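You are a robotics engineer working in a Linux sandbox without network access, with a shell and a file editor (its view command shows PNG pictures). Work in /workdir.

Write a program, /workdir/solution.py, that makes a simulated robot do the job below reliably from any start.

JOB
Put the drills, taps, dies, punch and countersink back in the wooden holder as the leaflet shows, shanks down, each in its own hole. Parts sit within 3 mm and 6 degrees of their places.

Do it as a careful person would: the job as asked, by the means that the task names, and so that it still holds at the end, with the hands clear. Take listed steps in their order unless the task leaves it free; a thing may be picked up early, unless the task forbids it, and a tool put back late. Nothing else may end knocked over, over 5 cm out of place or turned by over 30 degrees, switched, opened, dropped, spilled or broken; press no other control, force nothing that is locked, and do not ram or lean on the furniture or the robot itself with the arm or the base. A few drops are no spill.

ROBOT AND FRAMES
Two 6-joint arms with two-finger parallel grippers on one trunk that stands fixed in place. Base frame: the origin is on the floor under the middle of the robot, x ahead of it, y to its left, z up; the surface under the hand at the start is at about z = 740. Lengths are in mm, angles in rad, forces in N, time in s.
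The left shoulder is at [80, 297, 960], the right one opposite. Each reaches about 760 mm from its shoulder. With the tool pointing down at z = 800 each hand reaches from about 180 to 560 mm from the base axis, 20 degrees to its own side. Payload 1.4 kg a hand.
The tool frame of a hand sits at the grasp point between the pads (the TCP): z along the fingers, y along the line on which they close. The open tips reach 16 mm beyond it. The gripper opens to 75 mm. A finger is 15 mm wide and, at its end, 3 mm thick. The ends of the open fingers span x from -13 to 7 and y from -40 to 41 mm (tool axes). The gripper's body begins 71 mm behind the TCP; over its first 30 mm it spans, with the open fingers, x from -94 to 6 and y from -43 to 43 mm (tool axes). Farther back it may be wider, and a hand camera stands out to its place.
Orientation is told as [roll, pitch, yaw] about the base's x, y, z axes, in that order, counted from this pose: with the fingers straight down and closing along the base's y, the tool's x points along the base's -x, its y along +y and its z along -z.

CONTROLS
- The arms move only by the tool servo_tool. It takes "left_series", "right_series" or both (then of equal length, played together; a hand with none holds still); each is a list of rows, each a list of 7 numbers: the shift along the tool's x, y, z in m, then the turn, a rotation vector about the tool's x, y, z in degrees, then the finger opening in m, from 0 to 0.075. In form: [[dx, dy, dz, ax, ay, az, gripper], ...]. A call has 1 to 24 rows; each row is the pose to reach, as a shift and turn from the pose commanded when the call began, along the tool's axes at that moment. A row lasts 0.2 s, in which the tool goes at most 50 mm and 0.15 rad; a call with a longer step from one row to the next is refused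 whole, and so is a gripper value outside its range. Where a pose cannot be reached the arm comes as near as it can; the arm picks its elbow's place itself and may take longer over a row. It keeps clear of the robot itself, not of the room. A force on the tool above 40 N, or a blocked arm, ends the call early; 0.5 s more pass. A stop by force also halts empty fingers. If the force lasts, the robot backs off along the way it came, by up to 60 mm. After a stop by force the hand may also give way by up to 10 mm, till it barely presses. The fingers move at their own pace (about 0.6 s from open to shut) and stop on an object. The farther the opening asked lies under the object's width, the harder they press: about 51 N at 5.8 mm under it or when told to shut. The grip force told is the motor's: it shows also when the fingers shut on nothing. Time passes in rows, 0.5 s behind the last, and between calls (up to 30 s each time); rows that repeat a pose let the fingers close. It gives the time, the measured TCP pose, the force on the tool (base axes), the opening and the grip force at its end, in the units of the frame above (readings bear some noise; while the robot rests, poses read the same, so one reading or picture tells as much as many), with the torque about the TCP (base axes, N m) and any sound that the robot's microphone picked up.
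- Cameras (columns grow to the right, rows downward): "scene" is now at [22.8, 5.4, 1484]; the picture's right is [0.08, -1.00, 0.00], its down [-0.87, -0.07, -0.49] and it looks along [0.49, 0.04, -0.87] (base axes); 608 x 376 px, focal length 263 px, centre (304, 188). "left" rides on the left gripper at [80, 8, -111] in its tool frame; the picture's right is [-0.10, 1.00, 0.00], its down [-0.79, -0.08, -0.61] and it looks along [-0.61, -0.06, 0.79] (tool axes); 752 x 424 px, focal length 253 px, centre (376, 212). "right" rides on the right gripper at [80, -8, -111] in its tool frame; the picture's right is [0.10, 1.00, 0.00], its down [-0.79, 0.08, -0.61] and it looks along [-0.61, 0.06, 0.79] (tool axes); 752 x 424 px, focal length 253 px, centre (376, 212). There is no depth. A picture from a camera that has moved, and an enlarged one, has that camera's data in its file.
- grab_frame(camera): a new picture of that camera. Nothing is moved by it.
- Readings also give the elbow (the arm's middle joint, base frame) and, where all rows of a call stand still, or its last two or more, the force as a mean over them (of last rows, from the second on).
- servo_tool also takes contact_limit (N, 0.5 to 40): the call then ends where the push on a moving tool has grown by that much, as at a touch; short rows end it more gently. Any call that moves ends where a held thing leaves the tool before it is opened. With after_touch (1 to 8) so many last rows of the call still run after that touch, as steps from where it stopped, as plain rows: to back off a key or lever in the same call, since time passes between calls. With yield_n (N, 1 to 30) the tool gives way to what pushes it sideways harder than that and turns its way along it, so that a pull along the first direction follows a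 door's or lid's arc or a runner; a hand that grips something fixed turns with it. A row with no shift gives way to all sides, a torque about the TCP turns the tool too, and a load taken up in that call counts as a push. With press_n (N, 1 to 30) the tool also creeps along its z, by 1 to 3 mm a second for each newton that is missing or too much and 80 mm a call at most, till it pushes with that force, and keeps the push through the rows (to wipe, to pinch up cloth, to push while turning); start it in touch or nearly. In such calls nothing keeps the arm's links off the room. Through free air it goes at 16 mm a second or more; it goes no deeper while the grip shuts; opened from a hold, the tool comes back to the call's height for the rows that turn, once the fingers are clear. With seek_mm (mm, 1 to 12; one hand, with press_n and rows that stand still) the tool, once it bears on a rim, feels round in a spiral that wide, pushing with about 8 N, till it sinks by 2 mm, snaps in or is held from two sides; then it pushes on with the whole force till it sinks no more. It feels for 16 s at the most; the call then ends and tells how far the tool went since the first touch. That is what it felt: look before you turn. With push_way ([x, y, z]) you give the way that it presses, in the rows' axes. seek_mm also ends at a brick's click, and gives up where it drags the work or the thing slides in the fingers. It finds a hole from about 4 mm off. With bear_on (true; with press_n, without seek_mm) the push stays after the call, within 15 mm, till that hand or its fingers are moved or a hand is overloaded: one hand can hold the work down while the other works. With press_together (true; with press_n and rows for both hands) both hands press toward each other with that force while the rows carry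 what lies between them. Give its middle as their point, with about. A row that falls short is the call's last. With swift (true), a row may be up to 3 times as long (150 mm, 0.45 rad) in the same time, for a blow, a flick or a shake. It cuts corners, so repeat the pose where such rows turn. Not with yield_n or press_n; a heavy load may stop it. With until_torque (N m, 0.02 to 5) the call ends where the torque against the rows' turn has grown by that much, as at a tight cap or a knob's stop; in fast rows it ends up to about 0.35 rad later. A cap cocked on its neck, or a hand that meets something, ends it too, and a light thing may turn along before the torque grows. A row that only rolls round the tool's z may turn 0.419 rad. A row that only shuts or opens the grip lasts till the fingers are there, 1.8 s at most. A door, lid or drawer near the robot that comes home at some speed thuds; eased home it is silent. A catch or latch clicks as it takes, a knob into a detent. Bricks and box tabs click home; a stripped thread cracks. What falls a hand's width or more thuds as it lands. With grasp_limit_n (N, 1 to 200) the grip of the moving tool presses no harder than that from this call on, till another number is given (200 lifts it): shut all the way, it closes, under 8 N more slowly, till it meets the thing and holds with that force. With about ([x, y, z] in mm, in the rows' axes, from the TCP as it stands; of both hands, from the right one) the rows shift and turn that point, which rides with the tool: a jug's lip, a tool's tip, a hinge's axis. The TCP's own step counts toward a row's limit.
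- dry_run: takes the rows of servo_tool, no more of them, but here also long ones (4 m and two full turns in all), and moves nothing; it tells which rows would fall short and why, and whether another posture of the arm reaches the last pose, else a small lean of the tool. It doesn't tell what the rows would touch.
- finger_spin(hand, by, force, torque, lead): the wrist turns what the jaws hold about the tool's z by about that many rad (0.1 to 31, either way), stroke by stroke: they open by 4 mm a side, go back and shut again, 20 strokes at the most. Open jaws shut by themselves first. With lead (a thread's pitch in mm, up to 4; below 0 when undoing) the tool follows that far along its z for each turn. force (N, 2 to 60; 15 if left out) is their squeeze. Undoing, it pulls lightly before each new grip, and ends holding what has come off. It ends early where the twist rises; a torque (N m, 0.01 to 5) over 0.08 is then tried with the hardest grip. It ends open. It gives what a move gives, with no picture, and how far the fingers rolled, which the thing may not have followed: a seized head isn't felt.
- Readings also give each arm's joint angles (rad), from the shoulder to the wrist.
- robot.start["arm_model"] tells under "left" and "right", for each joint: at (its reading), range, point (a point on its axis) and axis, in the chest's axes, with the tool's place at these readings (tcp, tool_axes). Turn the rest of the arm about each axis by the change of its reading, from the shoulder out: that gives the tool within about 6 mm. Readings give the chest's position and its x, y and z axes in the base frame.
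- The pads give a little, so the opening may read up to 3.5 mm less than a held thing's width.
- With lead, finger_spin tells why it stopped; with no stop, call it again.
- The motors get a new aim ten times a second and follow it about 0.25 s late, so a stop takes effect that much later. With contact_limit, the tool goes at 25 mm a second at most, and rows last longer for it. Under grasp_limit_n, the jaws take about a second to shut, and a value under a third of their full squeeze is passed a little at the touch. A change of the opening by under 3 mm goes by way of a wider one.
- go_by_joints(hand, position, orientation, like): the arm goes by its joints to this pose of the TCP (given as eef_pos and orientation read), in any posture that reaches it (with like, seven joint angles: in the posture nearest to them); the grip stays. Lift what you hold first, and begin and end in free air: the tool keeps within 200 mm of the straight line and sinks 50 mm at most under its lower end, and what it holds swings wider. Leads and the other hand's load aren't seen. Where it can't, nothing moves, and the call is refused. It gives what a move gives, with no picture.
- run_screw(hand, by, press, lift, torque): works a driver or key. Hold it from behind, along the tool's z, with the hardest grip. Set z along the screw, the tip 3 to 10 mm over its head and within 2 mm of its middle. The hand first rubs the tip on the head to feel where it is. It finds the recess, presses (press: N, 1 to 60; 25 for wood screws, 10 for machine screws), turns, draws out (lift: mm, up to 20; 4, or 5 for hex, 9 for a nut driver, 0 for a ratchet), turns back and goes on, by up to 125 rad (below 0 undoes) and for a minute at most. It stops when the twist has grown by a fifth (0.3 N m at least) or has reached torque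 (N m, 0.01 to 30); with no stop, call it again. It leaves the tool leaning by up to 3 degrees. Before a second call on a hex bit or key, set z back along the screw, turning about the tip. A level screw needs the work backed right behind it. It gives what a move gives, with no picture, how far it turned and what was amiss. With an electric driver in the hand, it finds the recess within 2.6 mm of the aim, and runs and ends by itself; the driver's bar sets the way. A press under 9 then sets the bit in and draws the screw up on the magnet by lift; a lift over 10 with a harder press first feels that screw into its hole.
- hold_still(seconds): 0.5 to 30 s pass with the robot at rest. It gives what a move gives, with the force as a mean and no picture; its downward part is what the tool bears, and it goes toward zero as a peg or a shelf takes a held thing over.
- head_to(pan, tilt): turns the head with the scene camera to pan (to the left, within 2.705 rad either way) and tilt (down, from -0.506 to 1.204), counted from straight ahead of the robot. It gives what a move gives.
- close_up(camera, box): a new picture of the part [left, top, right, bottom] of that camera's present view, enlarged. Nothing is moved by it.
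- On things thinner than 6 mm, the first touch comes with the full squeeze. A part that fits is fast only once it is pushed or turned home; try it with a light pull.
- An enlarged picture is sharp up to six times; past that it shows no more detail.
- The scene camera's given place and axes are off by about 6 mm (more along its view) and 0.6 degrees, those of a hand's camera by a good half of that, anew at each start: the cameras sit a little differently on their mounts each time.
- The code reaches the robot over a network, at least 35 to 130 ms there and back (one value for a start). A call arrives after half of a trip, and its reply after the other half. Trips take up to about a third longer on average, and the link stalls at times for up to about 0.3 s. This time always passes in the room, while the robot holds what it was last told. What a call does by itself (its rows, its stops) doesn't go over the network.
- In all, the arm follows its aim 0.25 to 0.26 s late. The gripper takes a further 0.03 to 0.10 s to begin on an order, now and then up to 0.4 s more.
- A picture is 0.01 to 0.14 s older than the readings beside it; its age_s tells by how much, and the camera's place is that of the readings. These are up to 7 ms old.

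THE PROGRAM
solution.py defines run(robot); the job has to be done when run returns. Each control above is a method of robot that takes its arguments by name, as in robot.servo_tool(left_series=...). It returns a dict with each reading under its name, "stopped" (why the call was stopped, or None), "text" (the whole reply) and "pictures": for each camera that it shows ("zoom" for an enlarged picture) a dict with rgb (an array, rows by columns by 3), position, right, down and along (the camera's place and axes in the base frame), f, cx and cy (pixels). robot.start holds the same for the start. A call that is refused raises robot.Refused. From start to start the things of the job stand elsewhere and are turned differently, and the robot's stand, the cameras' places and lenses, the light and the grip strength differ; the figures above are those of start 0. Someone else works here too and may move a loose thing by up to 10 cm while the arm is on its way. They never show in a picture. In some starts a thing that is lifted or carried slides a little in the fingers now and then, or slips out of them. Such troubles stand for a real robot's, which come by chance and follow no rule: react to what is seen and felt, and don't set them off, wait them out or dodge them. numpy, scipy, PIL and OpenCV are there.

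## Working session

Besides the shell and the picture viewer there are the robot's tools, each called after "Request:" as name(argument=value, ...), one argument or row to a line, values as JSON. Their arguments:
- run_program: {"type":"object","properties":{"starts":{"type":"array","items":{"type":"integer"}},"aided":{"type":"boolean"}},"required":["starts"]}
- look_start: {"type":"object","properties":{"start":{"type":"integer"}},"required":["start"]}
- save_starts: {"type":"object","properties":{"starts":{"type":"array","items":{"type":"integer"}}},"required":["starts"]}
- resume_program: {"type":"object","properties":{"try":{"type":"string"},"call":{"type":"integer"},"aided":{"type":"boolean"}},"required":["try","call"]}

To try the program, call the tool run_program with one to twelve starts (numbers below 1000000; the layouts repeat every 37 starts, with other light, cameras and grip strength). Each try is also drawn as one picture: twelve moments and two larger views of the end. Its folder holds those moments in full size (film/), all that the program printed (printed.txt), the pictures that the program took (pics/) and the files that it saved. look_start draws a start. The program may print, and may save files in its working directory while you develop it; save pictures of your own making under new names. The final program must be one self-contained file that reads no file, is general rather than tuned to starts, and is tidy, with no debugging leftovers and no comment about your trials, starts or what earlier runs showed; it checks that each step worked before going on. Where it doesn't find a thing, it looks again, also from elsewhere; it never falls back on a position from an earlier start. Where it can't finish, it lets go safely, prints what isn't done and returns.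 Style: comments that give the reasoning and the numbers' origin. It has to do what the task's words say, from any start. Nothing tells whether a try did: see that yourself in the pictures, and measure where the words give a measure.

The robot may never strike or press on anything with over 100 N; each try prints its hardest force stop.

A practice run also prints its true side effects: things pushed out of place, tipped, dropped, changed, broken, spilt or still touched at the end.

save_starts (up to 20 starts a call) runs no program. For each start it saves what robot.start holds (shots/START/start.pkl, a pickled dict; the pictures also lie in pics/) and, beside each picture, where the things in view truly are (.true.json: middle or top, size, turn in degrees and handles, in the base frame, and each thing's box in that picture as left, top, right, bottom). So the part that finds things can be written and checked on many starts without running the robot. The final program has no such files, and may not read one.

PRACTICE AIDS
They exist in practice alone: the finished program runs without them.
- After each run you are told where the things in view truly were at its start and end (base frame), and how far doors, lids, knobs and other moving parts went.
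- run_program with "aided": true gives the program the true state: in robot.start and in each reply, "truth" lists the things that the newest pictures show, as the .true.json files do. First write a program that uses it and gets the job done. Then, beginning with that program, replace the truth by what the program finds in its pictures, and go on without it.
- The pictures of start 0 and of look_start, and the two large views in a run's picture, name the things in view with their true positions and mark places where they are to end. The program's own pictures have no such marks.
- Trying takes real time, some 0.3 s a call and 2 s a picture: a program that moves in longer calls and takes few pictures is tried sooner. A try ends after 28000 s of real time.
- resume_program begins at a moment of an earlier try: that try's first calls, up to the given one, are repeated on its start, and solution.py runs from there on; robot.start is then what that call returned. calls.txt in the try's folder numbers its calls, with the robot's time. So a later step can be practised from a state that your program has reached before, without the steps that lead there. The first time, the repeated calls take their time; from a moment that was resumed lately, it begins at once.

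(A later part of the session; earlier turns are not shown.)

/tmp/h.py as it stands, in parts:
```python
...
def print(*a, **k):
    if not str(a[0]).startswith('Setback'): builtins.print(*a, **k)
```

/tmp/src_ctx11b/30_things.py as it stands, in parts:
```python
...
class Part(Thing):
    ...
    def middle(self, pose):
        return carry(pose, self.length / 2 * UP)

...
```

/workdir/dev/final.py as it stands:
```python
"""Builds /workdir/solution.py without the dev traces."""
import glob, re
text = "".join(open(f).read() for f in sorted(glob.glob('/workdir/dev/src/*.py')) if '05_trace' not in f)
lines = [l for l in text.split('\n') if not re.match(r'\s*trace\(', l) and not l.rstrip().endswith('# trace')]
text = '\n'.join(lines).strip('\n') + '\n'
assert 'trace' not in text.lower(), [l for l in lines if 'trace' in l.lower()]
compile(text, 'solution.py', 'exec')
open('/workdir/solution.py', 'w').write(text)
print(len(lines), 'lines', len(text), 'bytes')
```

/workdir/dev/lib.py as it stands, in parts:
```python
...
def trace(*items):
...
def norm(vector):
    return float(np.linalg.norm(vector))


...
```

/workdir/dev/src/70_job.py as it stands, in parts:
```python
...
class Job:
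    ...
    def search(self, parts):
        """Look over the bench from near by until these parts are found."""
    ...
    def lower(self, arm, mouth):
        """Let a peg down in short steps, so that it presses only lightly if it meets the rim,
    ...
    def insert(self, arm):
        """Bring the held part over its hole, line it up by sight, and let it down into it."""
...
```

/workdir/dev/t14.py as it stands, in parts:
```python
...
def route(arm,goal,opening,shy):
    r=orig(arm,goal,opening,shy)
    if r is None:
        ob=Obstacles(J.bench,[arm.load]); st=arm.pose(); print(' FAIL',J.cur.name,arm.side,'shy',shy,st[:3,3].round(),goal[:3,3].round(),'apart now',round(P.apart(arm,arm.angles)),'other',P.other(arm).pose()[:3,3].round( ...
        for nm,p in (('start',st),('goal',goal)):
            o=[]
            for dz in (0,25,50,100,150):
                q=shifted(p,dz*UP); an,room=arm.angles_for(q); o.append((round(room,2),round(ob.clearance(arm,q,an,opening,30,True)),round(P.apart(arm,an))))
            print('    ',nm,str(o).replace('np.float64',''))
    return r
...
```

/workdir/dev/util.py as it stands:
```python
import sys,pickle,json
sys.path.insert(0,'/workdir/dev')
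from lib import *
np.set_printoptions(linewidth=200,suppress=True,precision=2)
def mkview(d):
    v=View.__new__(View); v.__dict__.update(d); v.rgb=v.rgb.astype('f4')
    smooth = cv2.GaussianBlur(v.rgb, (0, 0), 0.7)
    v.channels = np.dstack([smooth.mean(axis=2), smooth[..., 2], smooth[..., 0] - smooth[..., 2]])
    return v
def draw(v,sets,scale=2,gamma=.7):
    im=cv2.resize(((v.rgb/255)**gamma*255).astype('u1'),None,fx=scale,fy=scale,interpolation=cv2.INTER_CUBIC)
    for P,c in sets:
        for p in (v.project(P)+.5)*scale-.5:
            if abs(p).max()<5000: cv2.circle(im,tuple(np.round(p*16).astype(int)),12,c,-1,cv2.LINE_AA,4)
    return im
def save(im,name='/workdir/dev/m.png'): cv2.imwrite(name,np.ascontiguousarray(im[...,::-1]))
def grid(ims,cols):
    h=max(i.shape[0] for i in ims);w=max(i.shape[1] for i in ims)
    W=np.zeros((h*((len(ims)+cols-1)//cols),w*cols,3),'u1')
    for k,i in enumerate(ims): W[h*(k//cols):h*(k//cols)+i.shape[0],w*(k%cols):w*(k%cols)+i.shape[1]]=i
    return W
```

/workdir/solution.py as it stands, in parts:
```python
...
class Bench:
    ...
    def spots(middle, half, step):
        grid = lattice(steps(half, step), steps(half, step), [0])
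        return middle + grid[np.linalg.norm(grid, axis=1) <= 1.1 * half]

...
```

Request:
run_program(
  starts=[2241,2247,2234,2256,2232],
  aided=true,
)

```text
start 2241: the program ran to its end; ended at 503 s after 633 calls; force stops 0; side effects: none; picture: runs/044_start2241/film.png
truly, at the start (base frame, mm): smallest twist drill middle [570.0, 197.0, 782.0], turned -94.0 degrees; smallest thread tap middle [485.0, 246.0, 773.0], turned -54.0 degrees; small twist drill middle [482.0, 204.0, 784.0], turned -14.0 degrees; small thread tap middle [573.0, 239.0, 780.0], turned 26.0 degrees; large twist drill middle [617.0, 236.0, 789.0], turned 66.0 degrees; large thread tap middle [614.0, 194.0, 782.0], turned 106.0 degrees; largest twist drill middle [442.0, 249.0, 798.0], turned 146.0 degrees; largest thread tap middle [526.0, 201.0, 785.0], turned -174.0 degrees; red dot punch middle [529.0, 243.0, 789.0], turned -134.0 degrees; gold countersink middle [419.0, 117.0, 767.0], turned 84.0 degrees; smallest thread die middle [566.0, -243.0, 744.0], turned 119.0 degrees; small thread die middle [477.0, 21.0, 745.0], turned 38.0 degrees; large thread die middle [645.0, -282.0, 747.0], turned -64.0 degrees; largest thread die middle [478.0, -79.0, 749.0], turned -4.0 degrees; door lever middle [239.0, 472.0, 1021.0], turned to -0.0 degrees (shut 0.0, open 40.0); white wash rack middle [528.0, 222.0, 752.0], turned -94.0 degrees
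truly, at the end (base frame, mm): smallest twist drill middle [642.0, 83.0, 785.0], turned -103.0 degrees; smallest thread tap middle [600.0, 84.0, 776.0], turned -69.0 degrees; small twist drill middle [642.0, 38.0, 787.0], turned -26.0 degrees; small thread tap middle [600.0, 37.0, 783.0], turned 7.0 degrees; large twist drill middle [642.0, -15.0, 792.0], turned 44.0 degrees; large thread tap middle [600.0, -14.0, 785.0], turned 86.0 degrees; largest twist drill middle [642.0, -72.0, 802.0], turned 119.0 degrees; largest thread tap middle [600.0, -73.0, 788.0], turned 163.0 degrees; red dot punch middle [642.0, -126.0, 792.0], turned -166.0 degrees; gold countersink middle [600.0, -126.0, 775.0], turned 52.0 degrees; smallest thread die middle [552.0, 84.0, 759.0], turned 150.0 degrees; small thread die middle [552.0, 37.0, 760.0], turned 44.0 degrees; large thread die middle [552.0, -15.0, 762.0], turned -36.0 degrees; largest thread die middle [553.0, -72.0, 764.0], turned -17.0 degrees; door lever middle [239.0, 472.0, 1021.0], turned to -0.0 degrees (shut 0.0, open 40.0); white wash rack middle [527.0, 222.0, 752.0], turned -94.0 degrees
truly, parts that move: door lever turns from 0 (shut) to 40 (open) degrees: -0 at the start, -0 to -0 on the way, -0 at the end
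Setback: the M8 die is not where it was.
All the parts are in the holder.
calls 633 clock 503 real 863 seated 14 setbacks 1 lost 0

start 2247: the program ran to its end; ended at 443 s after 524 calls; force stops 0; side effects: none; picture: runs/044_start2247/film.png
truly, at the start (base frame, mm): smallest twist drill middle [471.0, 216.0, 782.0], turned -85.0 degrees; smallest thread tap middle [379.0, 250.0, 773.0], turned -45.0 degrees; small twist drill middle [383.0, 208.0, 784.0], turned -5.0 degrees; small thread tap middle [467.0, 258.0, 780.0], turned 35.0 degrees; large twist drill middle [511.0, 262.0, 789.0], turned 75.0 degrees; large thread tap middle [515.0, 220.0, 782.0], turned 115.0 degrees; largest twist drill middle [336.0, 246.0, 798.0], turned 155.0 degrees; largest thread tap middle [427.0, 212.0, 785.0], turned -165.0 degrees; red dot punch middle [423.0, 254.0, 789.0], turned -125.0 degrees; gold countersink middle [636.0, 158.0, 767.0], turned -3.0 degrees; smallest thread die middle [392.0, -147.0, 744.0], turned -145.0 degrees; small thread die middle [383.0, -50.0, 745.0], turned -48.0 degrees; large thread die middle [359.0, -231.0, 747.0], turned -169.0 degrees; largest thread die middle [498.0, -213.0, 749.0], turned -40.0 degrees; white wash rack middle [425.0, 233.0, 752.0], turned -85.0 degrees; door lever middle [139.0, 472.0, 1021.0], turned to -0.0 degrees (shut 0.0, open 40.0)
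truly, at the end (base frame, mm): smallest twist drill middle [542.0, 84.0, 785.0], turned -97.0 degrees; smallest thread tap middle [500.0, 84.0, 776.0], turned -62.0 degrees; small twist drill middle [542.0, 38.0, 787.0], turned -16.0 degrees; small thread tap middle [500.0, 38.0, 783.0], turned 11.0 degrees; large twist drill middle [541.0, -14.0, 792.0], turned 46.0 degrees; large thread tap middle [500.0, -14.0, 785.0], turned 90.0 degrees; largest twist drill middle [542.0, -72.0, 802.0], turned 130.0 degrees; largest thread tap middle [500.0, -72.0, 788.0], turned 180.0 degrees; red dot punch middle [542.0, -126.0, 792.0], turned -147.0 degrees; gold countersink middle [500.0, -126.0, 775.0], turned -12.0 degrees; smallest thread die middle [452.0, 84.0, 759.0], turned -135.0 degrees; small thread die middle [452.0, 38.0, 760.0], turned -34.0 degrees; large thread die middle [453.0, -14.0, 762.0], turned -155.0 degrees; largest thread die middle [453.0, -72.0, 764.0], turned -31.0 degrees; white wash rack middle [424.0, 233.0, 752.0], turned -85.0 degrees; pin link middle [345.0, -428.0, 760.0], turned -83.0 degrees
truly, parts that move: door lever turns from 0 (shut) to 40 (open) degrees: -0 at the start, -0 to -0 on the way, -0 at the end
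All the parts are in the holder.
calls 524 clock 443 real 757 seated 14 setbacks 0 lost 0

start 2234: the program ran to its end; ended at 431 s after 553 calls; force stops 0; side effects: none; picture: runs/044_start2234/film.png
truly, at the start (base frame, mm): smallest twist drill middle [460.0, 204.0, 782.0], turned -83.0 degrees; smallest thread tap middle [368.0, 235.0, 773.0], turned -43.0 degrees; small twist drill middle [373.0, 193.0, 784.0], turned -3.0 degrees; small thread tap middle [455.0, 245.0, 780.0], turned 37.0 degrees; large twist drill middle [499.0, 250.0, 789.0], turned 77.0 degrees; large thread tap middle [504.0, 209.0, 782.0], turned 117.0 degrees; largest twist drill middle [324.0, 230.0, 798.0], turned 157.0 degrees; largest thread tap middle [416.0, 198.0, 785.0], turned -163.0 degrees; red dot punch middle [411.0, 240.0, 789.0], turned -123.0 degrees; gold countersink middle [396.0, 345.0, 767.0], turned 150.0 degrees; smallest thread die middle [487.0, -291.0, 744.0], turned -146.0 degrees; small thread die middle [406.0, -157.0, 745.0], turned 121.0 degrees; large thread die middle [323.0, -188.0, 747.0], turned -107.0 degrees; largest thread die middle [457.0, -233.0, 749.0], turned 172.0 degrees; white wash rack middle [414.0, 219.0, 752.0], turned -83.0 degrees; leaflet middle [637.0, 154.0, 887.0], turned -80.0 degrees
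truly, at the end (base frame, mm): smallest twist drill middle [542.0, 133.0, 785.0], turned -89.0 degrees; smallest thread tap middle [500.0, 133.0, 776.0], turned -52.0 degrees; small twist drill middle [542.0, 87.0, 787.0], turned -8.0 degrees; small thread tap middle [500.0, 87.0, 783.0], turned 20.0 degrees; large twist drill middle [542.0, 36.0, 792.0], turned 54.0 degrees; large thread tap middle [500.0, 35.0, 785.0], turned 98.0 degrees; largest twist drill middle [542.0, -22.0, 802.0], turned 138.0 degrees; largest thread tap middle [500.0, -22.0, 788.0], turned -173.0 degrees; red dot punch middle [542.0, -77.0, 792.0], turned -139.0 degrees; gold countersink middle [500.0, -77.0, 775.0], turned 123.0 degrees; smallest thread die middle [452.0, 134.0, 759.0], turned -100.0 degrees; small thread die middle [452.0, 88.0, 760.0], turned 133.0 degrees; large thread die middle [453.0, 36.0, 762.0], turned -109.0 degrees; largest thread die middle [452.0, -22.0, 764.0], turned -172.0 degrees; white wash rack middle [413.0, 219.0, 752.0], turned -83.0 degrees; pin link middle [345.0, -378.0, 760.0], turned -83.0 degrees
truly, parts that move: door lever turns from 0 (shut) to 40 (open) degrees: -0 at the start, -0 to -0 on the way, -0 at the end
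All the parts are in the holder.
calls 553 clock 431 real 761 seated 14 setbacks 0 lost 0

start 2256: the program ran to its end; ended at 443 s after 584 calls; force stops 0; side effects: none; picture: runs/044_start2256/film.png
truly, at the start (base frame, mm): smallest twist drill middle [502.0, 277.0, 782.0], turned -100.0 degrees; smallest thread tap middle [422.0, 333.0, 773.0], turned -60.0 degrees; small twist drill middle [415.0, 291.0, 784.0], turned -20.0 degrees; small thread tap middle [509.0, 318.0, 780.0], turned 20.0 degrees; large twist drill middle [552.0, 311.0, 789.0], turned 60.0 degrees; large thread tap middle [545.0, 269.0, 782.0], turned 100.0 degrees; largest twist drill middle [379.0, 340.0, 798.0], turned 140.0 degrees; largest thread tap middle [458.0, 284.0, 785.0], turned -180.0 degrees; red dot punch middle [465.0, 325.0, 789.0], turned -140.0 degrees; gold countersink middle [430.0, 201.0, 767.0], turned 170.0 degrees; smallest thread die middle [333.0, -119.0, 744.0], turned 31.0 degrees; small thread die middle [492.0, -181.0, 745.0], turned 146.0 degrees; large thread die middle [342.0, 31.0, 747.0], turned 80.0 degrees; largest thread die middle [394.0, -238.0, 749.0], turned 44.0 degrees; door lever middle [139.0, 522.0, 1021.0], turned to -0.0 degrees (shut 0.0, open 40.0); white wash rack middle [462.0, 305.0, 752.0], turned -100.0 degrees
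truly, at the end (base frame, mm): smallest twist drill middle [542.0, 134.0, 785.0], turned -117.0 degrees; smallest thread tap middle [500.0, 133.0, 776.0], turned -86.0 degrees; small twist drill middle [542.0, 87.0, 787.0], turned -41.0 degrees; small thread tap middle [500.0, 87.0, 783.0], turned -10.0 degrees; large twist drill middle [541.0, 36.0, 792.0], turned 44.0 degrees; large thread tap middle [500.0, 36.0, 785.0], turned 73.0 degrees; largest twist drill middle [542.0, -23.0, 802.0], turned 100.0 degrees; largest thread tap middle [500.0, -22.0, 788.0], turned 159.0 degrees; red dot punch middle [542.0, -76.0, 792.0], turned -160.0 degrees; gold countersink middle [499.0, -76.0, 775.0], turned 166.0 degrees; smallest thread die middle [453.0, 134.0, 759.0], turned 48.0 degrees; small thread die middle [453.0, 88.0, 760.0], turned 157.0 degrees; large thread die middle [451.0, 36.0, 762.0], turned 110.0 degrees; largest thread die middle [452.0, -22.0, 764.0], turned 60.0 degrees; white wash rack middle [461.0, 305.0, 752.0], turned -100.0 degrees; pin link middle [345.0, -378.0, 760.0], turned -83.0 degrees
truly, parts that move: door lever turns from 0 (shut) to 40 (open) degrees: -0 at the start, -0 to -0 on the way, -0 at the end
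All the parts are in the holder.
calls 584 clock 443 real 759 seated 14 setbacks 0 lost 0

start 2232: the program ran to its end; ended at 1384 s after 1878 calls; force stops 0; side effects: taps drill16 on the floor; picture: runs/044_start2232/film.png
truly, at the start (base frame, mm): smallest twist drill middle [544.0, 198.0, 782.0], turned -108.0 degrees; smallest thread tap middle [474.0, 266.0, 773.0], turned -68.0 degrees; small twist drill middle [460.0, 226.0, 784.0], turned -28.0 degrees; small thread tap middle [557.0, 238.0, 780.0], turned 12.0 degrees; large twist drill middle [599.0, 224.0, 789.0], turned 52.0 degrees; large thread tap middle [585.0, 184.0, 782.0], turned 92.0 degrees; largest twist drill middle [432.0, 280.0, 798.0], turned 132.0 degrees; largest thread tap middle [502.0, 212.0, 785.0], turned 172.0 degrees; red dot punch middle [515.0, 252.0, 789.0], turned -148.0 degrees; gold countersink middle [459.0, 35.0, 767.0], turned -1.0 degrees; smallest thread die middle [650.0, -182.0, 744.0], turned -32.0 degrees; small thread die middle [508.0, -248.0, 745.0], turned 81.0 degrees; large thread die middle [614.0, -325.0, 747.0], turned 49.0 degrees; largest thread die middle [467.0, -83.0, 749.0], turned 51.0 degrees; white wash rack middle [509.0, 232.0, 752.0], turned -108.0 degrees; door lever middle [239.0, 472.0, 1021.0], turned to -0.0 degrees (shut 0.0, open 40.0)
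truly, at the end (base frame, mm): smallest twist drill middle [642.0, 83.0, 785.0], turned -119.0 degrees; smallest thread tap middle [600.0, 84.0, 776.0], turned -86.0 degrees; small twist drill middle [642.0, 37.0, 787.0], turned -43.0 degrees; small thread tap middle [600.0, 38.0, 783.0], turned -7.0 degrees; large twist drill middle [642.0, -14.0, 792.0], turned 31.0 degrees; large thread tap middle [600.0, -15.0, 785.0], turned 74.0 degrees; largest thread tap middle [600.0, -72.0, 788.0], turned 148.0 degrees; red dot punch middle [642.0, -126.0, 792.0], turned -179.0 degrees; gold countersink middle [600.0, -127.0, 775.0], turned -24.0 degrees; smallest thread die middle [552.0, 83.0, 759.0], turned -45.0 degrees; small thread die middle [552.0, 37.0, 760.0], turned 2.0 degrees; large thread die middle [552.0, -14.0, 762.0], turned 72.0 degrees; largest thread die middle [552.0, -72.0, 764.0], turned 38.0 degrees; door lever middle [239.0, 472.0, 1021.0], turned to -0.0 degrees (shut 0.0, open 40.0); white wash rack middle [508.0, 233.0, 752.0], turned -108.0 degrees; pin link middle [445.0, -428.0, 760.0], turned -83.0 degrees
truly, parts that move: door lever turns from 0 (shut) to 40 (open) degrees: -0 at the start, -0 to -0 on the way, -0 at the end; door turns from 0 (shut) to 100 (open) degrees: 0 at the start, 0 to 0 on the way, 0 at the end
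Setback: the 14 mm drill cannot be put in as it is held.
Setback: the 14 mm drill is not where it was.
Setback: the right arm was stopped: stopped in row 3 (right hand): the held thing left the tool; the commanded pose is now the measured one.
Setback: the M10 die does not go into its hole.
Setback: the M8 die cannot be put in as it is held.
Setback: the M8 die cannot be put in as it is held.
Setback: the 14 mm drill is not where it was.
Setback: the 14 mm drill is not where it was.
Setback: the 14 mm drill is not where it was.
Setback: the 14 mm drill is not between the fingers.
Setback: the 14 mm drill is not where it was.
Setback: the 14 mm drill is not where it was.
Setback: the 14 mm drill is not where it was.
Setback: the 14 mm drill is not between the fingers.
Setback: the 14 mm drill is not where it was.
Setback: the 14 mm drill is not where it was.
Setback: the 14 mm drill is not where it was.
Setback: the 14 mm drill is not where it was.
Setback: the 14 mm drill is not where it was.
Setback: the 14 mm drill is not where it was.
Setback: the 14 mm drill is not between the fingers.
Setback: the 14 mm drill is not between the fingers.
Not done: the 14 mm drill was not found.
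calls 1878 clock 1384 real 2266 seated 13 setbacks 22 lost 2
```

```bash
cd /workdir/dev
python3 tt.py 044_start2232 24 130 "14 mm" 'orient|gold|refine|die [0-9]' | cut -c1-120 | head -70; awk '{n=substr($1,2)+0; if(n>=24 && n<=75) print}' /workdir/runs/044_start2232/moves.txt | sed 's/  */ /g; s/elbow \[[^]]*\]//; s/q \[[^]]*\]//' | cut -c1-120
```

```text
   true@24 [-168.   196.4   58. ] tilt 0 yaw 132
#24 examine M12 die [-102.61 -20.39 0] [0.01 -0 0.01] [0.24 0.57]
#24 likely 0.52 [-90 -158 0]
#25 examine M12 die [-87.41 -154.08 0] [0 0.01 0.01] [0.13 0.48]
#25 likely 0.52 [-93 4 0]
#26 examine M12 die [-74.97 6.37 0] [0.07 0.05 -0.03] [0.26 0.38]
#26 likely 0.52 [-105 -41 0]
#27 examine M12 die [-97.57 -42.53 0] [-0.02 -0.03 0.04] [0.11 0.71]
#27 likely 0.47 [-105 -179 0]
#28 examine M12 die [-102.67 -179.57 0] [-0.03 -0.04 0.05] [0.17 0.6]
#30 leaflet 2.18 [99 -40 0]
#30 likely 0.73 [12 -410 0]
#31 examine M12 die [12.83 -408.6 -0] [0.06 0.04 -0.14] [0.79 1]
#31 grip countersink [right 30 35]
#31 grip M16 die [right 30 60]
#31 grip M12 die [right 30 53]
#31 grip M10 die [right 40 45]
#31 grip M8 die [right 40 40]
#31 grip 14 mm drill [left 50 29]
#37 pick miss [-2.17 -0.12 -4.92]
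#39 pick miss [1.05 -0.75 -0.92]
#40 gap 14 mm drill 12.8
#41 SETBACK the 14 mm drill cannot be put in as it is held
#42 STOPPED 42 stopped in row 3 (left hand): the held thing left the tool; the commanded pose is now the measured one
#42 TEXT 42 heard: thud, thud
#42 LOST 14 mm drill [-170.35 195.38 36.01] 0
   true@46 [-1316.   -229.8  -733. ] tilt 90 yaw -151
#95 settle 14 mm drill [-242.58 426.34 -3.18] 0.79
#95 grip 14 mm drill [left 55 29]
#100 examine 14 mm drill [-208.14 267.07 4.81] [-0.02 0.01 0.01] [0.52 0.48]
#103 examine 14 mm drill [-207.83 266.02 4.81] [0.15 -0.17 -0.11] [0.45 0.97]
#103 pick miss [0.41 -2.65 -0.41]
#105 examine 14 mm drill [-207.84 265.19 4.81] [-0 -0.18 -0.12] [0.45 0.98]
#105 SETBACK the 14 mm drill is not where it was
#29 right rows 8 pos [ 575. -250. 890.] ori [-0.04 -0.39 0.09] F [-3. 1. -0.] gap 60.2   by move<follow
#32 left rows 9 pos [422. 292. 888.] ori [ 0. -0.87 -0.02] F [ 1. -1. 2.] gap 29.1   by move<follow
#35 left rows 1 pos [421. 284. 878.] ori [-0.03 -0.84 0.04] F [-1. 2. 0.] gap 29.1   by move<pick
#36 left rows 7 pos [424. 283. 798.] ori [-0.04 -0.84 0.05] F [-2. -0. 4.] gap 29.1   by move<close_in
#38 left rows 2 pos [422. 283. 793.] ori [-0.04 -0.84 0.05] F [-1. -1. 3.] gap 29.1   by move<close_in
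#40 left rows 4 pos [422. 282. 793.] ori [-0.05 -0.84 0.05] F [-2. -1. 2.] gap 12.8   by pick<advance
#41 left rows 4 pos [422. 282. 825.] ori [-0.05 -0.85 0.06] F [-0. 0. -2.] gap 0.0   by move<pick
#42 left rows 3 pos [422. 282. 824.] ori [-0.05 -0.85 0.06] F [ 0. -1. 0.] gap 0.0   by recover<attempt
#43 left rows 2 pos [418. 283. 857.] ori [-0.05 -0.84 0.06] F [-3. -1. -2.] gap 0.0   by move<recover
#44 left rows 8 pos [390. 275. 921.] ori [-0.02 -0.14 0.04] F [-5. 1. -2.] gap 70.1   by move<follow
#45 right rows 16 pos [324. 112. 968.] ori [-0.01 -0.56 1. ] F [3. 5. 0.] gap 70.1   by move<follow
#60 left rows 8 pos [384. 316. 894.] ori [-0.01 -0.59 0.49] F [ 4. -1. 0.] gap 70.1   by move<follow
#61 right rows 4 pos [398. 143. 929.] ori [ 0.03 -0.74 1.24] F [2. 2. 2.] gap 70.1   by move<follow
```

```bash
cd /workdir/dev; grep -E "settle 14|SETBACK the 14|stray|examine 14" /workdir/runs/044_start2232/trace.txt | cut -c1-100 | awk 'NR<=36' | sed 's/14 mm drill//'; cat src/55_strays.py | sed -n '/^def evidence/,$p'
```

```text
#41 SETBACK the  cannot be put in as it is held
#95 settle  [-242.58 426.34 -3.18] 0.79
#100 examine  [-208.14 267.07 4.81] [-0.02 0.01 0.01] [0.52 0.48]
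#103 examine  [-207.83 266.02 4.81] [0.15 -0.17 -0.11] [0.45 0.97]
#105 examine  [-207.84 265.19 4.81] [-0 -0.18 -0.12] [0.45 0.98]
#105 SETBACK the  is not where it was
#925 settle  [-203.01 362.58 14.43] 52.56
#929 examine  [-167.38 200.78 22.43] [-0 -0.01 -0] [0.17 0.95]
#929 SETBACK the  is not where it was
#984 settle  [-239.62 432.85 -8.75] 3.11
#989 examine  [-204.53 269.6 -0] [0.02 -0.04 -0.01] [0.45 0.37]
#989 SETBACK the  is not where it was
#1041 settle  [-241.11 429.21 -10.59] 0.19
#1047 examine  [-205.62 267.36 0] [0.31 -0.16 -0.02] [0.49 0.98]
#1049 examine  [-205.54 266.76 0] [0.04 -0.08 -0.01] [0.44 0.98]
#1049 SETBACK the  is not where it was
#1104 settle  [-240.42 428.03 -9.36] 0.1
#1107 examine  [-204.62 265.18 0] [0.03 -0.02 -0] [0.53 0.43]
#1109 examine  [-205.07 265.01 -0] [-0.09 -0.02 -0.01] [0.48 0.97]
#1111 examine  [-205.2 264.41 -0] [-0.03 -0.1 -0.04] [0.47 0.98]
#1114 SETBACK the  is not between the fingers
#1172 settle  [-202.99 363.8 12.47] 51.75
#1176 examine  [-166.89 203.77 20.68] [-0 -0 0.01] [0.05 0.59]
#1176 SETBACK the  is not where it was
#1229 settle  [-204.38 361.28 15.4] 52.32
#1233 examine  [-167.86 200.73 23.42] [0 -0.01 -0] [0.17 1]
#1233 SETBACK the  is not where it was
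#1288 settle  [-240.38 423.22 -6.8] 0.98
#1291 examine  [-205.51 262.8 -0] [0.01 -0 0] [0.4 0.45]
#1291 SETBACK the  is not where it was
#1343 settle  [-240.27 427.3 -9.58] 0.28
#1346 examine  [-205.04 265.18 -0] [0.02 -0.02 -0.02] [0.53 0.43]
#1348 examine  [-204.57 264.68 0] [0.11 -0.07 -0.04] [0.47 0.97]
#1350 examine  [-204.84 264.77 0] [-0.09 -0.04 -0.06] [0.45 0.98]
#1353 SETBACK the  is not between the fingers
#1437 settle  [-204.08 361.47 15.15] 52.47
def evidence(bench, views, part, rests, width, sunk):
    """How much the views speak for each of these rests. What is hidden counts neither way."""
    feet, axes = rests
    middles, total = feet + (part.length + sunk) / 2 * axes, 0.0
    for view in views:
        cover_known(bench, view, sunk)
        poses = facing(feet, axes, view.eye)
        eye = carry(inverse(poses[len(poses) // 2]), view.eye)
        marks = part.marks(eye) if part.kind == "die" else part.flanks(sunk)
        marks = marks.only(marks.points[:, 2] >= sunk)
        scores = scan(view, marks, poses, width, toll=0.45) - 0.4 * part.off_colour(view, poses)
        total += scores * bench.in_sight(view.eye, middles, bench.parts + bench.arms)
    return total


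def likely_rests(bench, views, part, centre):
    """The poses round `centre` at which the views suggest the part: each with its score before it,
    and behind it how deep the foot is sunk in a hole."""
    def best(rests, count, width, sunk=0.0):
        poses = facing(*rests, views[0].eye) @ frame(None, part.length / 2 * UP)
        found = peaks(poses, evidence(bench, views, part, rests, width, sunk), count, 12)
        return [(score, middle @ frame(None, -part.length / 2 * UP), sunk) for score, middle in found]

    def spots(middle, half, step):
        grid = lattice(steps(half, step), steps(half, step), [0])
        return middle + grid[np.linalg.norm(grid, axis=1) <= 1.1 * half]

    seen = spots(centre, STRAY_RANGE, 4)
    seen = seen[bench.surroundings.on_bench(seen, 3)]
    found = best(in_holes(bench, part), 2, 1.8, part.depth)
    for _, pose, _ in best(standing(bench, part, seen), 3, 2.5):
        found += best(standing(bench, part, spots(pose[:3, 3], 4, 1)), 1, 1.8)
    if part.kind != "die":
        found += best(wedged(bench, part), 2, 1.8, 8.0)
        for _, pose, _ in best(lying(bench, part, seen, np.radians(np.arange(0, 360, 7.5))), 6, 2.8):
            near = spots(carry(pose, part.length / 2 * UP), 8, 1)
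            found += best(lying(bench, part, near, bearing(pose[:3, 2]) + np.radians(steps(8, 2))), 1, 1.8)
    return found


def refine(bench, views, part, pose, sunk):
    """Fit the part to enlarged views from a pose that is a few mm and degrees off. Gives how
    well it suits them, on the scale of STRAY_SCORE, and the pose."""
    leans = lattice(steps(0.12, 0.03), steps(0.12, 0.03), [1])
    shifts = lattice(steps(3, 1), steps(3, 1), steps(2, 2) if sunk or part.kind == "die" else steps(8, 1))
    for width in (1.5, 1.0):
        middles = part.middle(pose) + shifts @ pose[:3, :3].T
        rests = middles - part.length / 2 * pose[:3, 2], pose[:3, 2]
        scores = evidence(bench, views, part, rests, width, sunk) - 0.003 * np.abs(shifts).sum(1)
        middle = middles[np.argmax(scores)]
        axes = unit(leans @ pose[:3, :3].T)
        rests = middle - part.length / 2 * axes, axes
        scores = evidence(bench, views, part, rests, width, sunk) - 0.1 * np.abs(leans[:, :2]).sum(1)
        pose = facing(*rests, views[0].eye)[np.argmax(scores)]
    pose, _, shares, _ = bench.measure(views, part, pose, doubt(1.5, 1.5, 0.04, 0.04), 1.5, slack=0.5)
    rough = 0.0
    if part.kind in ("drill", "tap") and lies(pose):
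        rough = sum(part.roughness(view, pose, lambda points: view.shows(view.project(points))
                                   & bench.in_sight(view.eye, points)) for view in views)
    trace("refine", carry(inverse(bench.holder.pose), part.middle(pose)).round(), round(tilt(pose)), round(np.degrees(bearing(pose[:3, 2]))), np.array([scores.max(), min(shares), rough]))
    # A leaning pose can cover a lying peg in one view, and is the rarer of the two.
    leaning = not sunk and (15 < tilt(pose) < 78 or tilt(pose) > 102)
    return scores.max() + 0.5 * min(shares) + 0.15 * np.clip(rough, -2, 1) - 0.15 * leaning, pose


def find_stray(bench, lookers, part, centre):
    """Search round `centre` with the cameras of these arms. Gives the part's pose, or None."""
    def look(*enlarged):
        return [bench.look(arm, *enlarged) for arm in lookers]

    likely = sorted(likely_rests(bench, look(), part, centre), key=lambda entry: -entry[0])
    spots, close, found = [], [], [(DIE_SCORE if part.kind == "die" else STRAY_SCORE, None)]
    for score, pose, sunk in likely[:9]:
        if score < likely[0][0] - 0.45:
            break
        middle = part.middle(pose)
        near = [views for spot, views in zip(spots, close) if norm(spot - middle) < 25]
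        if not near:
            spots.append(middle)
            close.append(look(middle, 3.5))
        ends = [pose]
        if part.racked and lies(pose):
            # From afar its ends look alike, and of the punch only the red stretch shows well.
            span = part.plain if part.kind == "punch" else part.length
            ends.append(pose @ frame(turn([np.pi, 0, 0]), span * UP))
        found += [refine(bench, (near or close)[-1], part, pose, sunk) for pose in ends]
    return max(found, key=lambda entry: entry[0])[1]
```

```bash
cd /workdir/dev; python3 ov.py 044_start2232 1 2 94:drill 95:drill 100:drill 103:drill 2>&1 | tail -2
```

```text
(no output)
```

View /workdir/dev/m.png

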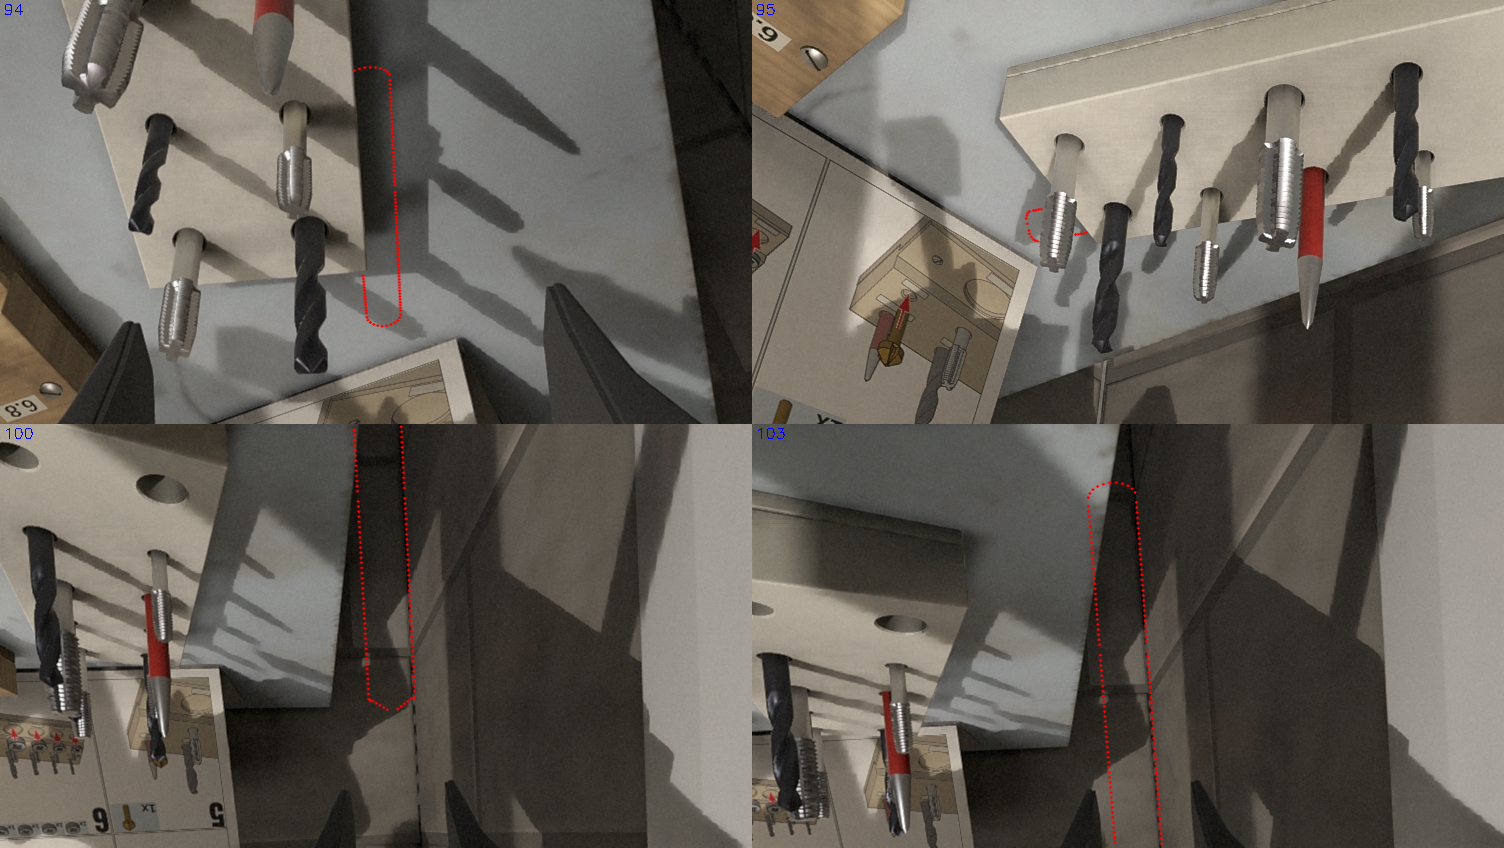

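```bash
cd /workdir/dev; grep -n "_SCORE" src/55_strays.py | head -3; grep -n "def forget" -B1 -A6 src/30_things.py; grep -n "self.last\b" src/30_things.py; grep -E "refine|settle 14" /workdir/runs/044_start2232/trace.txt | python3 -c "
import sys,re
best=None
for l in sys.stdin:
    m=re.search(r'refine (\[.*?\]) (\d+) \S+ \[(\S+) (\S+) (\S+)\]',l)
    if m:
        t=int(m[2]); s=float(m[3])+.5*float(m[4])+.15*max(-2,min(1,float(m[5])))
        if best is None or s>best[0]: best=(round(s,2),m[1],t)
    else: print(best,end='; '); best=None
"; sed -n '/^class Part/,/def rings/p' src/30_things.py | head -30
```

```text
8:STRAY_SCORE = 0.75      # shadows and edges reach about 0.65 in refine(), the part itself 0.8 to 1.7
9:DIE_SCORE = 0.6         # nothing that is not the die reaches 0.5 as one
146:    well it suits them, on the scale of STRAY_SCORE, and the pose."""
268-
269:    def forget(self):
270-        """It is not where it was thought to be."""
271-        self.last, self.place, self.pose = self.middle(self.pose), None, None
272-
273-    def radius_at(self, height):
274-        return np.interp(height, *self.outline.T)
275-
258:        self.last = None        # where its middle was when it went missing
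271:        self.last, self.place, self.pose = self.middle(self.pose), None, None
(0.81, '[-208 267 58]', 1); (0.82, '[-180 162 55]', 53); (0.78, '[-206 270 53]', 3); (0.78, '[-207 269 51]', 0); (0.8, '[-206 268 52]', 0); (0.85, '[-180 164 54]', 52); (0.87, '[-180 161 56]', 52); (0.78, '[-206 264 55]', 1); (0.8, '[-206 267 52]', 0); (0.85, '[-180 161 56]', 52); (0.82, '[-205 267 52]', 0); (0.78, '[-206 263 55]', 1); (0.75, '[-206 264 55]', 1); (0.79, '[-206 268 51]', 0); (0.82, '[-206 264 55]', 1); (0.81, '[-206 264 55]', 1); (0.83, '[-205 269 51]', 1); class Part(Thing):
    """A round part, in a frame with the origin in the middle of its foot and z along it.
    outline lists (height, radius); up to the height `plain` it is a smooth cylinder. seat is
    the mouth of its hole in the holder's frame, slot its foot's place in the rack's."""

    def __init__(self, name, kind, outline, plain, row, column, slot=None):
        self.name, self.kind, self.plain = name, kind, plain
        self.outline = np.array(outline, float)
        self.length, self.radius = self.outline[-1, 0], self.outline[:, 1].max()
        self.shank = self.outline[0, 1]
        self.seat = np.array([row, COLUMNS[column], LOWER_TIER if kind == "die" else UPPER_TIER])
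        self.depth = self.seat[2] - (POCKET_FLOOR if kind == "die" else BORE_FLOOR)
        self.slot = None if slot is None else np.array([*slot, RACK_FLOOR])
        self.racked = kind not in ("die", "countersink")      # where it is at first
        self.place = None       # "rack", "loose", "hand", "seat", or None while it is missing
        self.last = None        # where its middle was when it went missing
        self.solids = [Solid(self.rings(self.outline[i:i + 2, 0])) for i in range(len(outline) - 1)
                       if self.outline[i + 1, 0] - self.outline[i, 0] > 1]
        self.skin = self.rings(np.unique(np.r_[self.outline[:, 0], np.arange(0, self.length, 6)]))
        if kind == "die":       # it is wide enough for a finger to come down inside its rim
            top = [self.length * UP + r * ring(int(r + 4)) for r in np.arange(self.radius, 0, -6)]
            self.skin = np.vstack([self.skin, *top])

    def middle(self, pose):
        return carry(pose, self.length / 2 * UP)

    def forget(self):
        """It is not where it was thought to be."""
        self.last, self.place, self.pose = self.middle(self.pose), None, None
```

```bash
cd /workdir/dev; python3 - <<'E'
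import sys; sys.path.insert(0,'/workdir/dev'); from sub import *
sub('30_things.py',
('''        self.last = None        # where its middle was when it went missing
''','''        self.last = None        # where its middle was when it went missing
        self.refuted = []       # where it was thought to lie loose, and did not
'''),
('''        self.last, self.place, self.pose = self.middle(self.pose), None, None
''','''        self.last = self.middle(self.pose)
        if self.place == "loose":
            self.refuted.append(self.last)
        self.place = self.pose = None
'''))
sub('55_strays.py',
('''    return scores.max() + 0.5 * min(shares) + 0.15 * np.clip(rough, -2, 1) - 0.15 * leaning, pose
''','''    # A shadow may just pass for the part, but then not again and again.
    doubts = 0.15 * leaning + 0.1 * sum(norm(part.middle(pose) - spot) < 15 for spot in part.refuted)
    return scores.max() + 0.5 * min(shares) + 0.15 * np.clip(rough, -2, 1) - doubts, pose
'''))
E
./build.sh dev/harness.py; python3 t64.py | sed 's/np.float64//g' | sed -n 2p; for d in /workdir/runs/044_*; do echo "$d $(grep -c 'hover miss' $d/trace.txt)"; done; python3 - <<'E'
import re,glob
for f in sorted(glob.glob('/workdir/runs/044*/trace.txt')):
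    cur=None; seq=[]
    for l in open(f):
        m=re.match(r'#\d+ gap (.*) [\d.]+$',l)
        if m: cur=m[1]
        m=re.match(r'#\d+ sunk \[(.*?)\] \[(.*?)\]',l)
        if m and 'die' not in cur: seq.append([round(float(x),1) for x in m[1].split()])
        if ('hover' in l or ' check ' in l) and seq:
            if len(seq)>1 and seq[0][2]>-2.5: print(f[23:27],cur,seq)
            seq=[]
E
```

```text
insertions 518 stalls 80 then in 58
/workdir/runs/044_start2232 48
/workdir/runs/044_start2234 47
/workdir/runs/044_start2241 50
/workdir/runs/044_start2247 41
/workdir/runs/044_start2256 52
2241 14 mm drill [[1.1, 0.5, -1.2], [1.1, -0.9, -1.5], [1.0, -0.9, -1.5], [1.2, -1.1, -1.5]]
2247 8.5 mm drill [[0.8, -0.1, -1.2], [0.2, -0.6, -12.6], [0.2, -0.4, -23.4]]
2247 punch [[0.6, -0.9, -1.5], [1.0, -1.1, -1.6], [0.0, -0.5, -12.0], [0.7, -1.3, -21.3]]
2256 6.8 mm drill [[0.2, -0.5, -1.6], [0.0, 0.2, -15.6], [0.5, 0.4, -23.8]]
```

```bash
cd /workdir/dev; grep -n -E "SETBACK|LOST" /workdir/runs/044_start2232/trace.txt | sed -n 4,9p | cut -c1-100; n=$(grep -m1 "M10 die does not go" /workdir/runs/044_start2232/trace.txt | sed 's/#\([0-9]*\).*/\1/'); awk -v N=$n '{n=substr($1,2)+0; if(n>=N-110 && n<=N+135) print}' /workdir/runs/044_start2232/trace.txt | grep -E "hover|sunk|grip |SETB|settle|pick|gap|staging|set down" | sed 's/\] \[.*\]$/]/' | cut -c1-60 | paste -sd';' | cut -c1-3200
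```

```text
792:#616 SETBACK the right arm was stopped: stopped in row 3 (right hand): the held thing left the t
793:#617 LOST M10 die [-101.19 -319.01 60.17] 0
946:#732 SETBACK the M10 die does not go into its hole
1013:#796 SETBACK the M8 die cannot be put in as it is held
1014:#799 SETBACK the M8 die cannot be put in as it is held
1213:#929 SETBACK the 14 mm drill is not where it was
#628 settle M10 die [-67.79 -227.81 -15.2] 0.78;#628 grip M10 die [right 40 45];#635 pick miss [1.15 0.07 0.5];#636 gap M10 die 28.8;#644 hover miss [-5.41 -0.51 0.89];#646 hover miss [-0.84 2 4.24];#648 hover miss [-0.55 -0 3.71];#650 sunk [2.75 1.98 0.66];#652 sunk [-0.5 -0.76 1.06];#654 sunk [1.18 0.34 0.96];#656 sunk [-0.19 -0.74 0.77];#658 sunk [1.3 0.2 -0.01];#662 hover miss [2.35 0.84 6.6];#664 hover miss [0.06 -0.26 3.18];#666 sunk [2.14 1.02 -1.07];#668 sunk [2.35 1.15 -1];#670 sunk [-1.19 -1.21 -0.33];#672 sunk [0.24 -0.26 0.41];#674 sunk [1.27 0.34 0.34];#678 hover miss [-1.65 2.63 2.62];#680 hover miss [0.59 0.1 3.05];#682 sunk [2.27 0.48 -0.82];#684 sunk [1.34 -0.75 -0.5];#686 sunk [1.54 -0.62 -0.55];#688 sunk [0.68 -0.58 -0.51];#690 sunk [2.31 1.02 1.31];#695 hover miss [-2.8 -0 0.8];#697 hover miss [-1.64 -0.62 1.45];#699 hover miss [-0.16 -0.25 3.58];#701 sunk [2.38 0.67 -2.39];#703 sunk [2.36 0.12 -0.76];#705 sunk [0.03 -1.61 -0.49];#707 sunk [3.83 1.44 2.23];#709 sunk [-1.63 -1.46 1];#714 hover miss [-1.01 -0.18 4.3];#716 sunk [2.04 1.71 -1.24];#718 sunk [2.5 1.8 -2.75];#720 sunk [1.95 1.52 -0.54];#722 sunk [0.87 0.7 0.1];#724 sunk [2.21 1.56 -0.52];#728 hover miss [-3.04 -1.86 0.55];#730 hover miss [-3.09 -1.47 -0.12];#732 hover miss [2.64 2.06 8.22];#732 SETBACK the M10 die does not go into its hole;#738 set down M10 die [1.52 0.59 0.23];#745 grip M10 die [left 40 45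];#751 pick miss [-0.93 0.35 1.49];#752 gap M10 die 28.5;#764 hover miss [3.36 3.38 3.78];#767 hover miss [-0.55 1.95 0.89];#770 hover miss [1.22 -0.24 5.48];#773 hover miss [1.11 0.92 5.51];#776 hover miss [0.36 -0.3 4.7];#779 sunk [0.96 -0.59 -1.59];#783 settle M10 die [0.69 -0.42 0.14] 0.31;#783 grip M8 die [right 40 40];#790 pick miss [2.22 0.65 3.05];#792 pick miss [0.64 0.2 1.38];#794 pick miss [-0.03 2.13 0.01];#795 gap M8 die 23.7;#796 SETBACK the M8 die cannot be put in as it is held;#799 SETBACK the M8 die cannot be put in as it is held;#806 set down M8 die [11.26 1.13 6.71];#808 set down M8 die [12.08 2.02 1.72];#814 grip M8 die [right 40 40];#821 pick miss [1.52 0.26 1.31];#823 pick miss [-0.86 0 -3.59];#825 pick miss [1.67 2.11 -0.61];#826 gap M8 die 23.4;#834 hover miss [-4.52 2.63 1.45];#836 hover miss [-2.63 0.22 1.55];#838 hover miss [-1.69 -1.33 -1.34];#840 hover miss [-0.07 0.56 5.64];#842 sunk [1.78 1.11 0.87];#844 sunk [-1.32 -1.36 0.35];#846 sunk [0.34 -0.05 0.52];#848 sunk [-0.67 -0.86 -1.15];#851 settle M8 die [0.09 -0.2 -0.31] 1.13;#855 settle 10.2 mm drill [-0.05 -0.36 -0.25] 0.26;#857 settle 8.5 mm drill [0.28 -0.2 -0.14] 0.11;#859 settle 6.8 mm drill [0.3 -0.21 -0.05] 0.34;#861 settle punch [-0.2 -0.05 1.02] 0.17;#863 settle M16 tap [-0.4 0.47 0.34] 0.29;#865 settle M12 tap [0.31 -0.39 0.6] 0.27;#867 settle M10 tap [-0.16 -0.27 0.09] 0.8
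```

```bash
cd /workdir/dev
cp -r src /tmp/src_ctx11c; python3 final.py; python3 lint.py | cut -c1-420; sed -n 1,42p ../solution.py; grep -n "print(\|open(\|pickle\|import " ../solution.py; md5sum ../solution.py
```

```text
2451 lines 130239 bytes
long: []
trailing: []
unused def run
unused local edges {'eye'}
unused local marks {'eye'}
words: [(1535, "PINCH = np.array([1.5, 0.0, 12.5])      # a part's axis runs through here, between the tips"), (1561, 'Its axis runs through `pinch`, unless the tips are to reach `beyond` it."""'), (1569, '"""The holds to be tried for taking the part from one pose to another, each with its cost."""'), (2167, '# seems free in truth lies on the chamfer, which tells by how much.')]
"""Put the drills, taps, dies, punch and countersink back in their wooden holder.

The holes have under a millimetre of play, while the arms' readings are off by millimetres and
degrees, so the job is done by sight. The shapes of the things are known, their places are not.
Their edges are matched to the pictures: that first finds them, and then, since the holder is
screwed down, corrects an arm's error each time that its camera looks.

The parts go back in the leaflet's order: drills, punch, taps, countersink, dies. One hand takes
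a part. Both hands' cameras measure how it sits in the fingers and line its foot up over its
hole, into which it is let down in short steps, and they check it once it has been let go. A
part that has been moved or has slipped out is searched for, and taken from where it is found.

Lengths are in mm, and angles in rad where degrees are not named.
"""

from contextlib import suppress
from functools import lru_cache
from itertools import islice, product

import cv2
import numpy as np
from scipy.linalg import block_diag
from scipy.spatial import ConvexHull
from scipy.spatial.distance import cdist
from scipy.spatial.transform import Rotation

UP = np.array([0.0, 0.0, 1.0])
TOOL_DOWN = np.diag([-1.0, 1.0, -1.0])      # the tool's axes at orientation zero


# ---------------------------------------------------------------------------------------
# Poses (4 x 4 matrices, lengths in mm) and convex solids
# ---------------------------------------------------------------------------------------

def frame(axes=None, origin=(0, 0, 0)):
    pose = np.eye(4)
    if axes is not None:
        pose[:3, :3] = axes
    pose[:3, 3] = origin
    return pose


16:from contextlib import suppress
17:from functools import lru_cache
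18:from itertools import islice, product
20:import cv2
21:import numpy as np
22:from scipy.linalg import block_diag
23:from scipy.spatial import ConvexHull
24:from scipy.spatial.distance import cdist
25:from scipy.spatial.transform import Rotation
2372:            print(f"Setback: {setback}.")
2437:            print("Not done: the holder was not found, and nothing has been moved.")
2439:            print("Not done: " + "; ".join(left) + ".")
2441:            print("All the parts are in the holder.")
6834700fa030e933810ec2670770b5ba  ../solution.py
```

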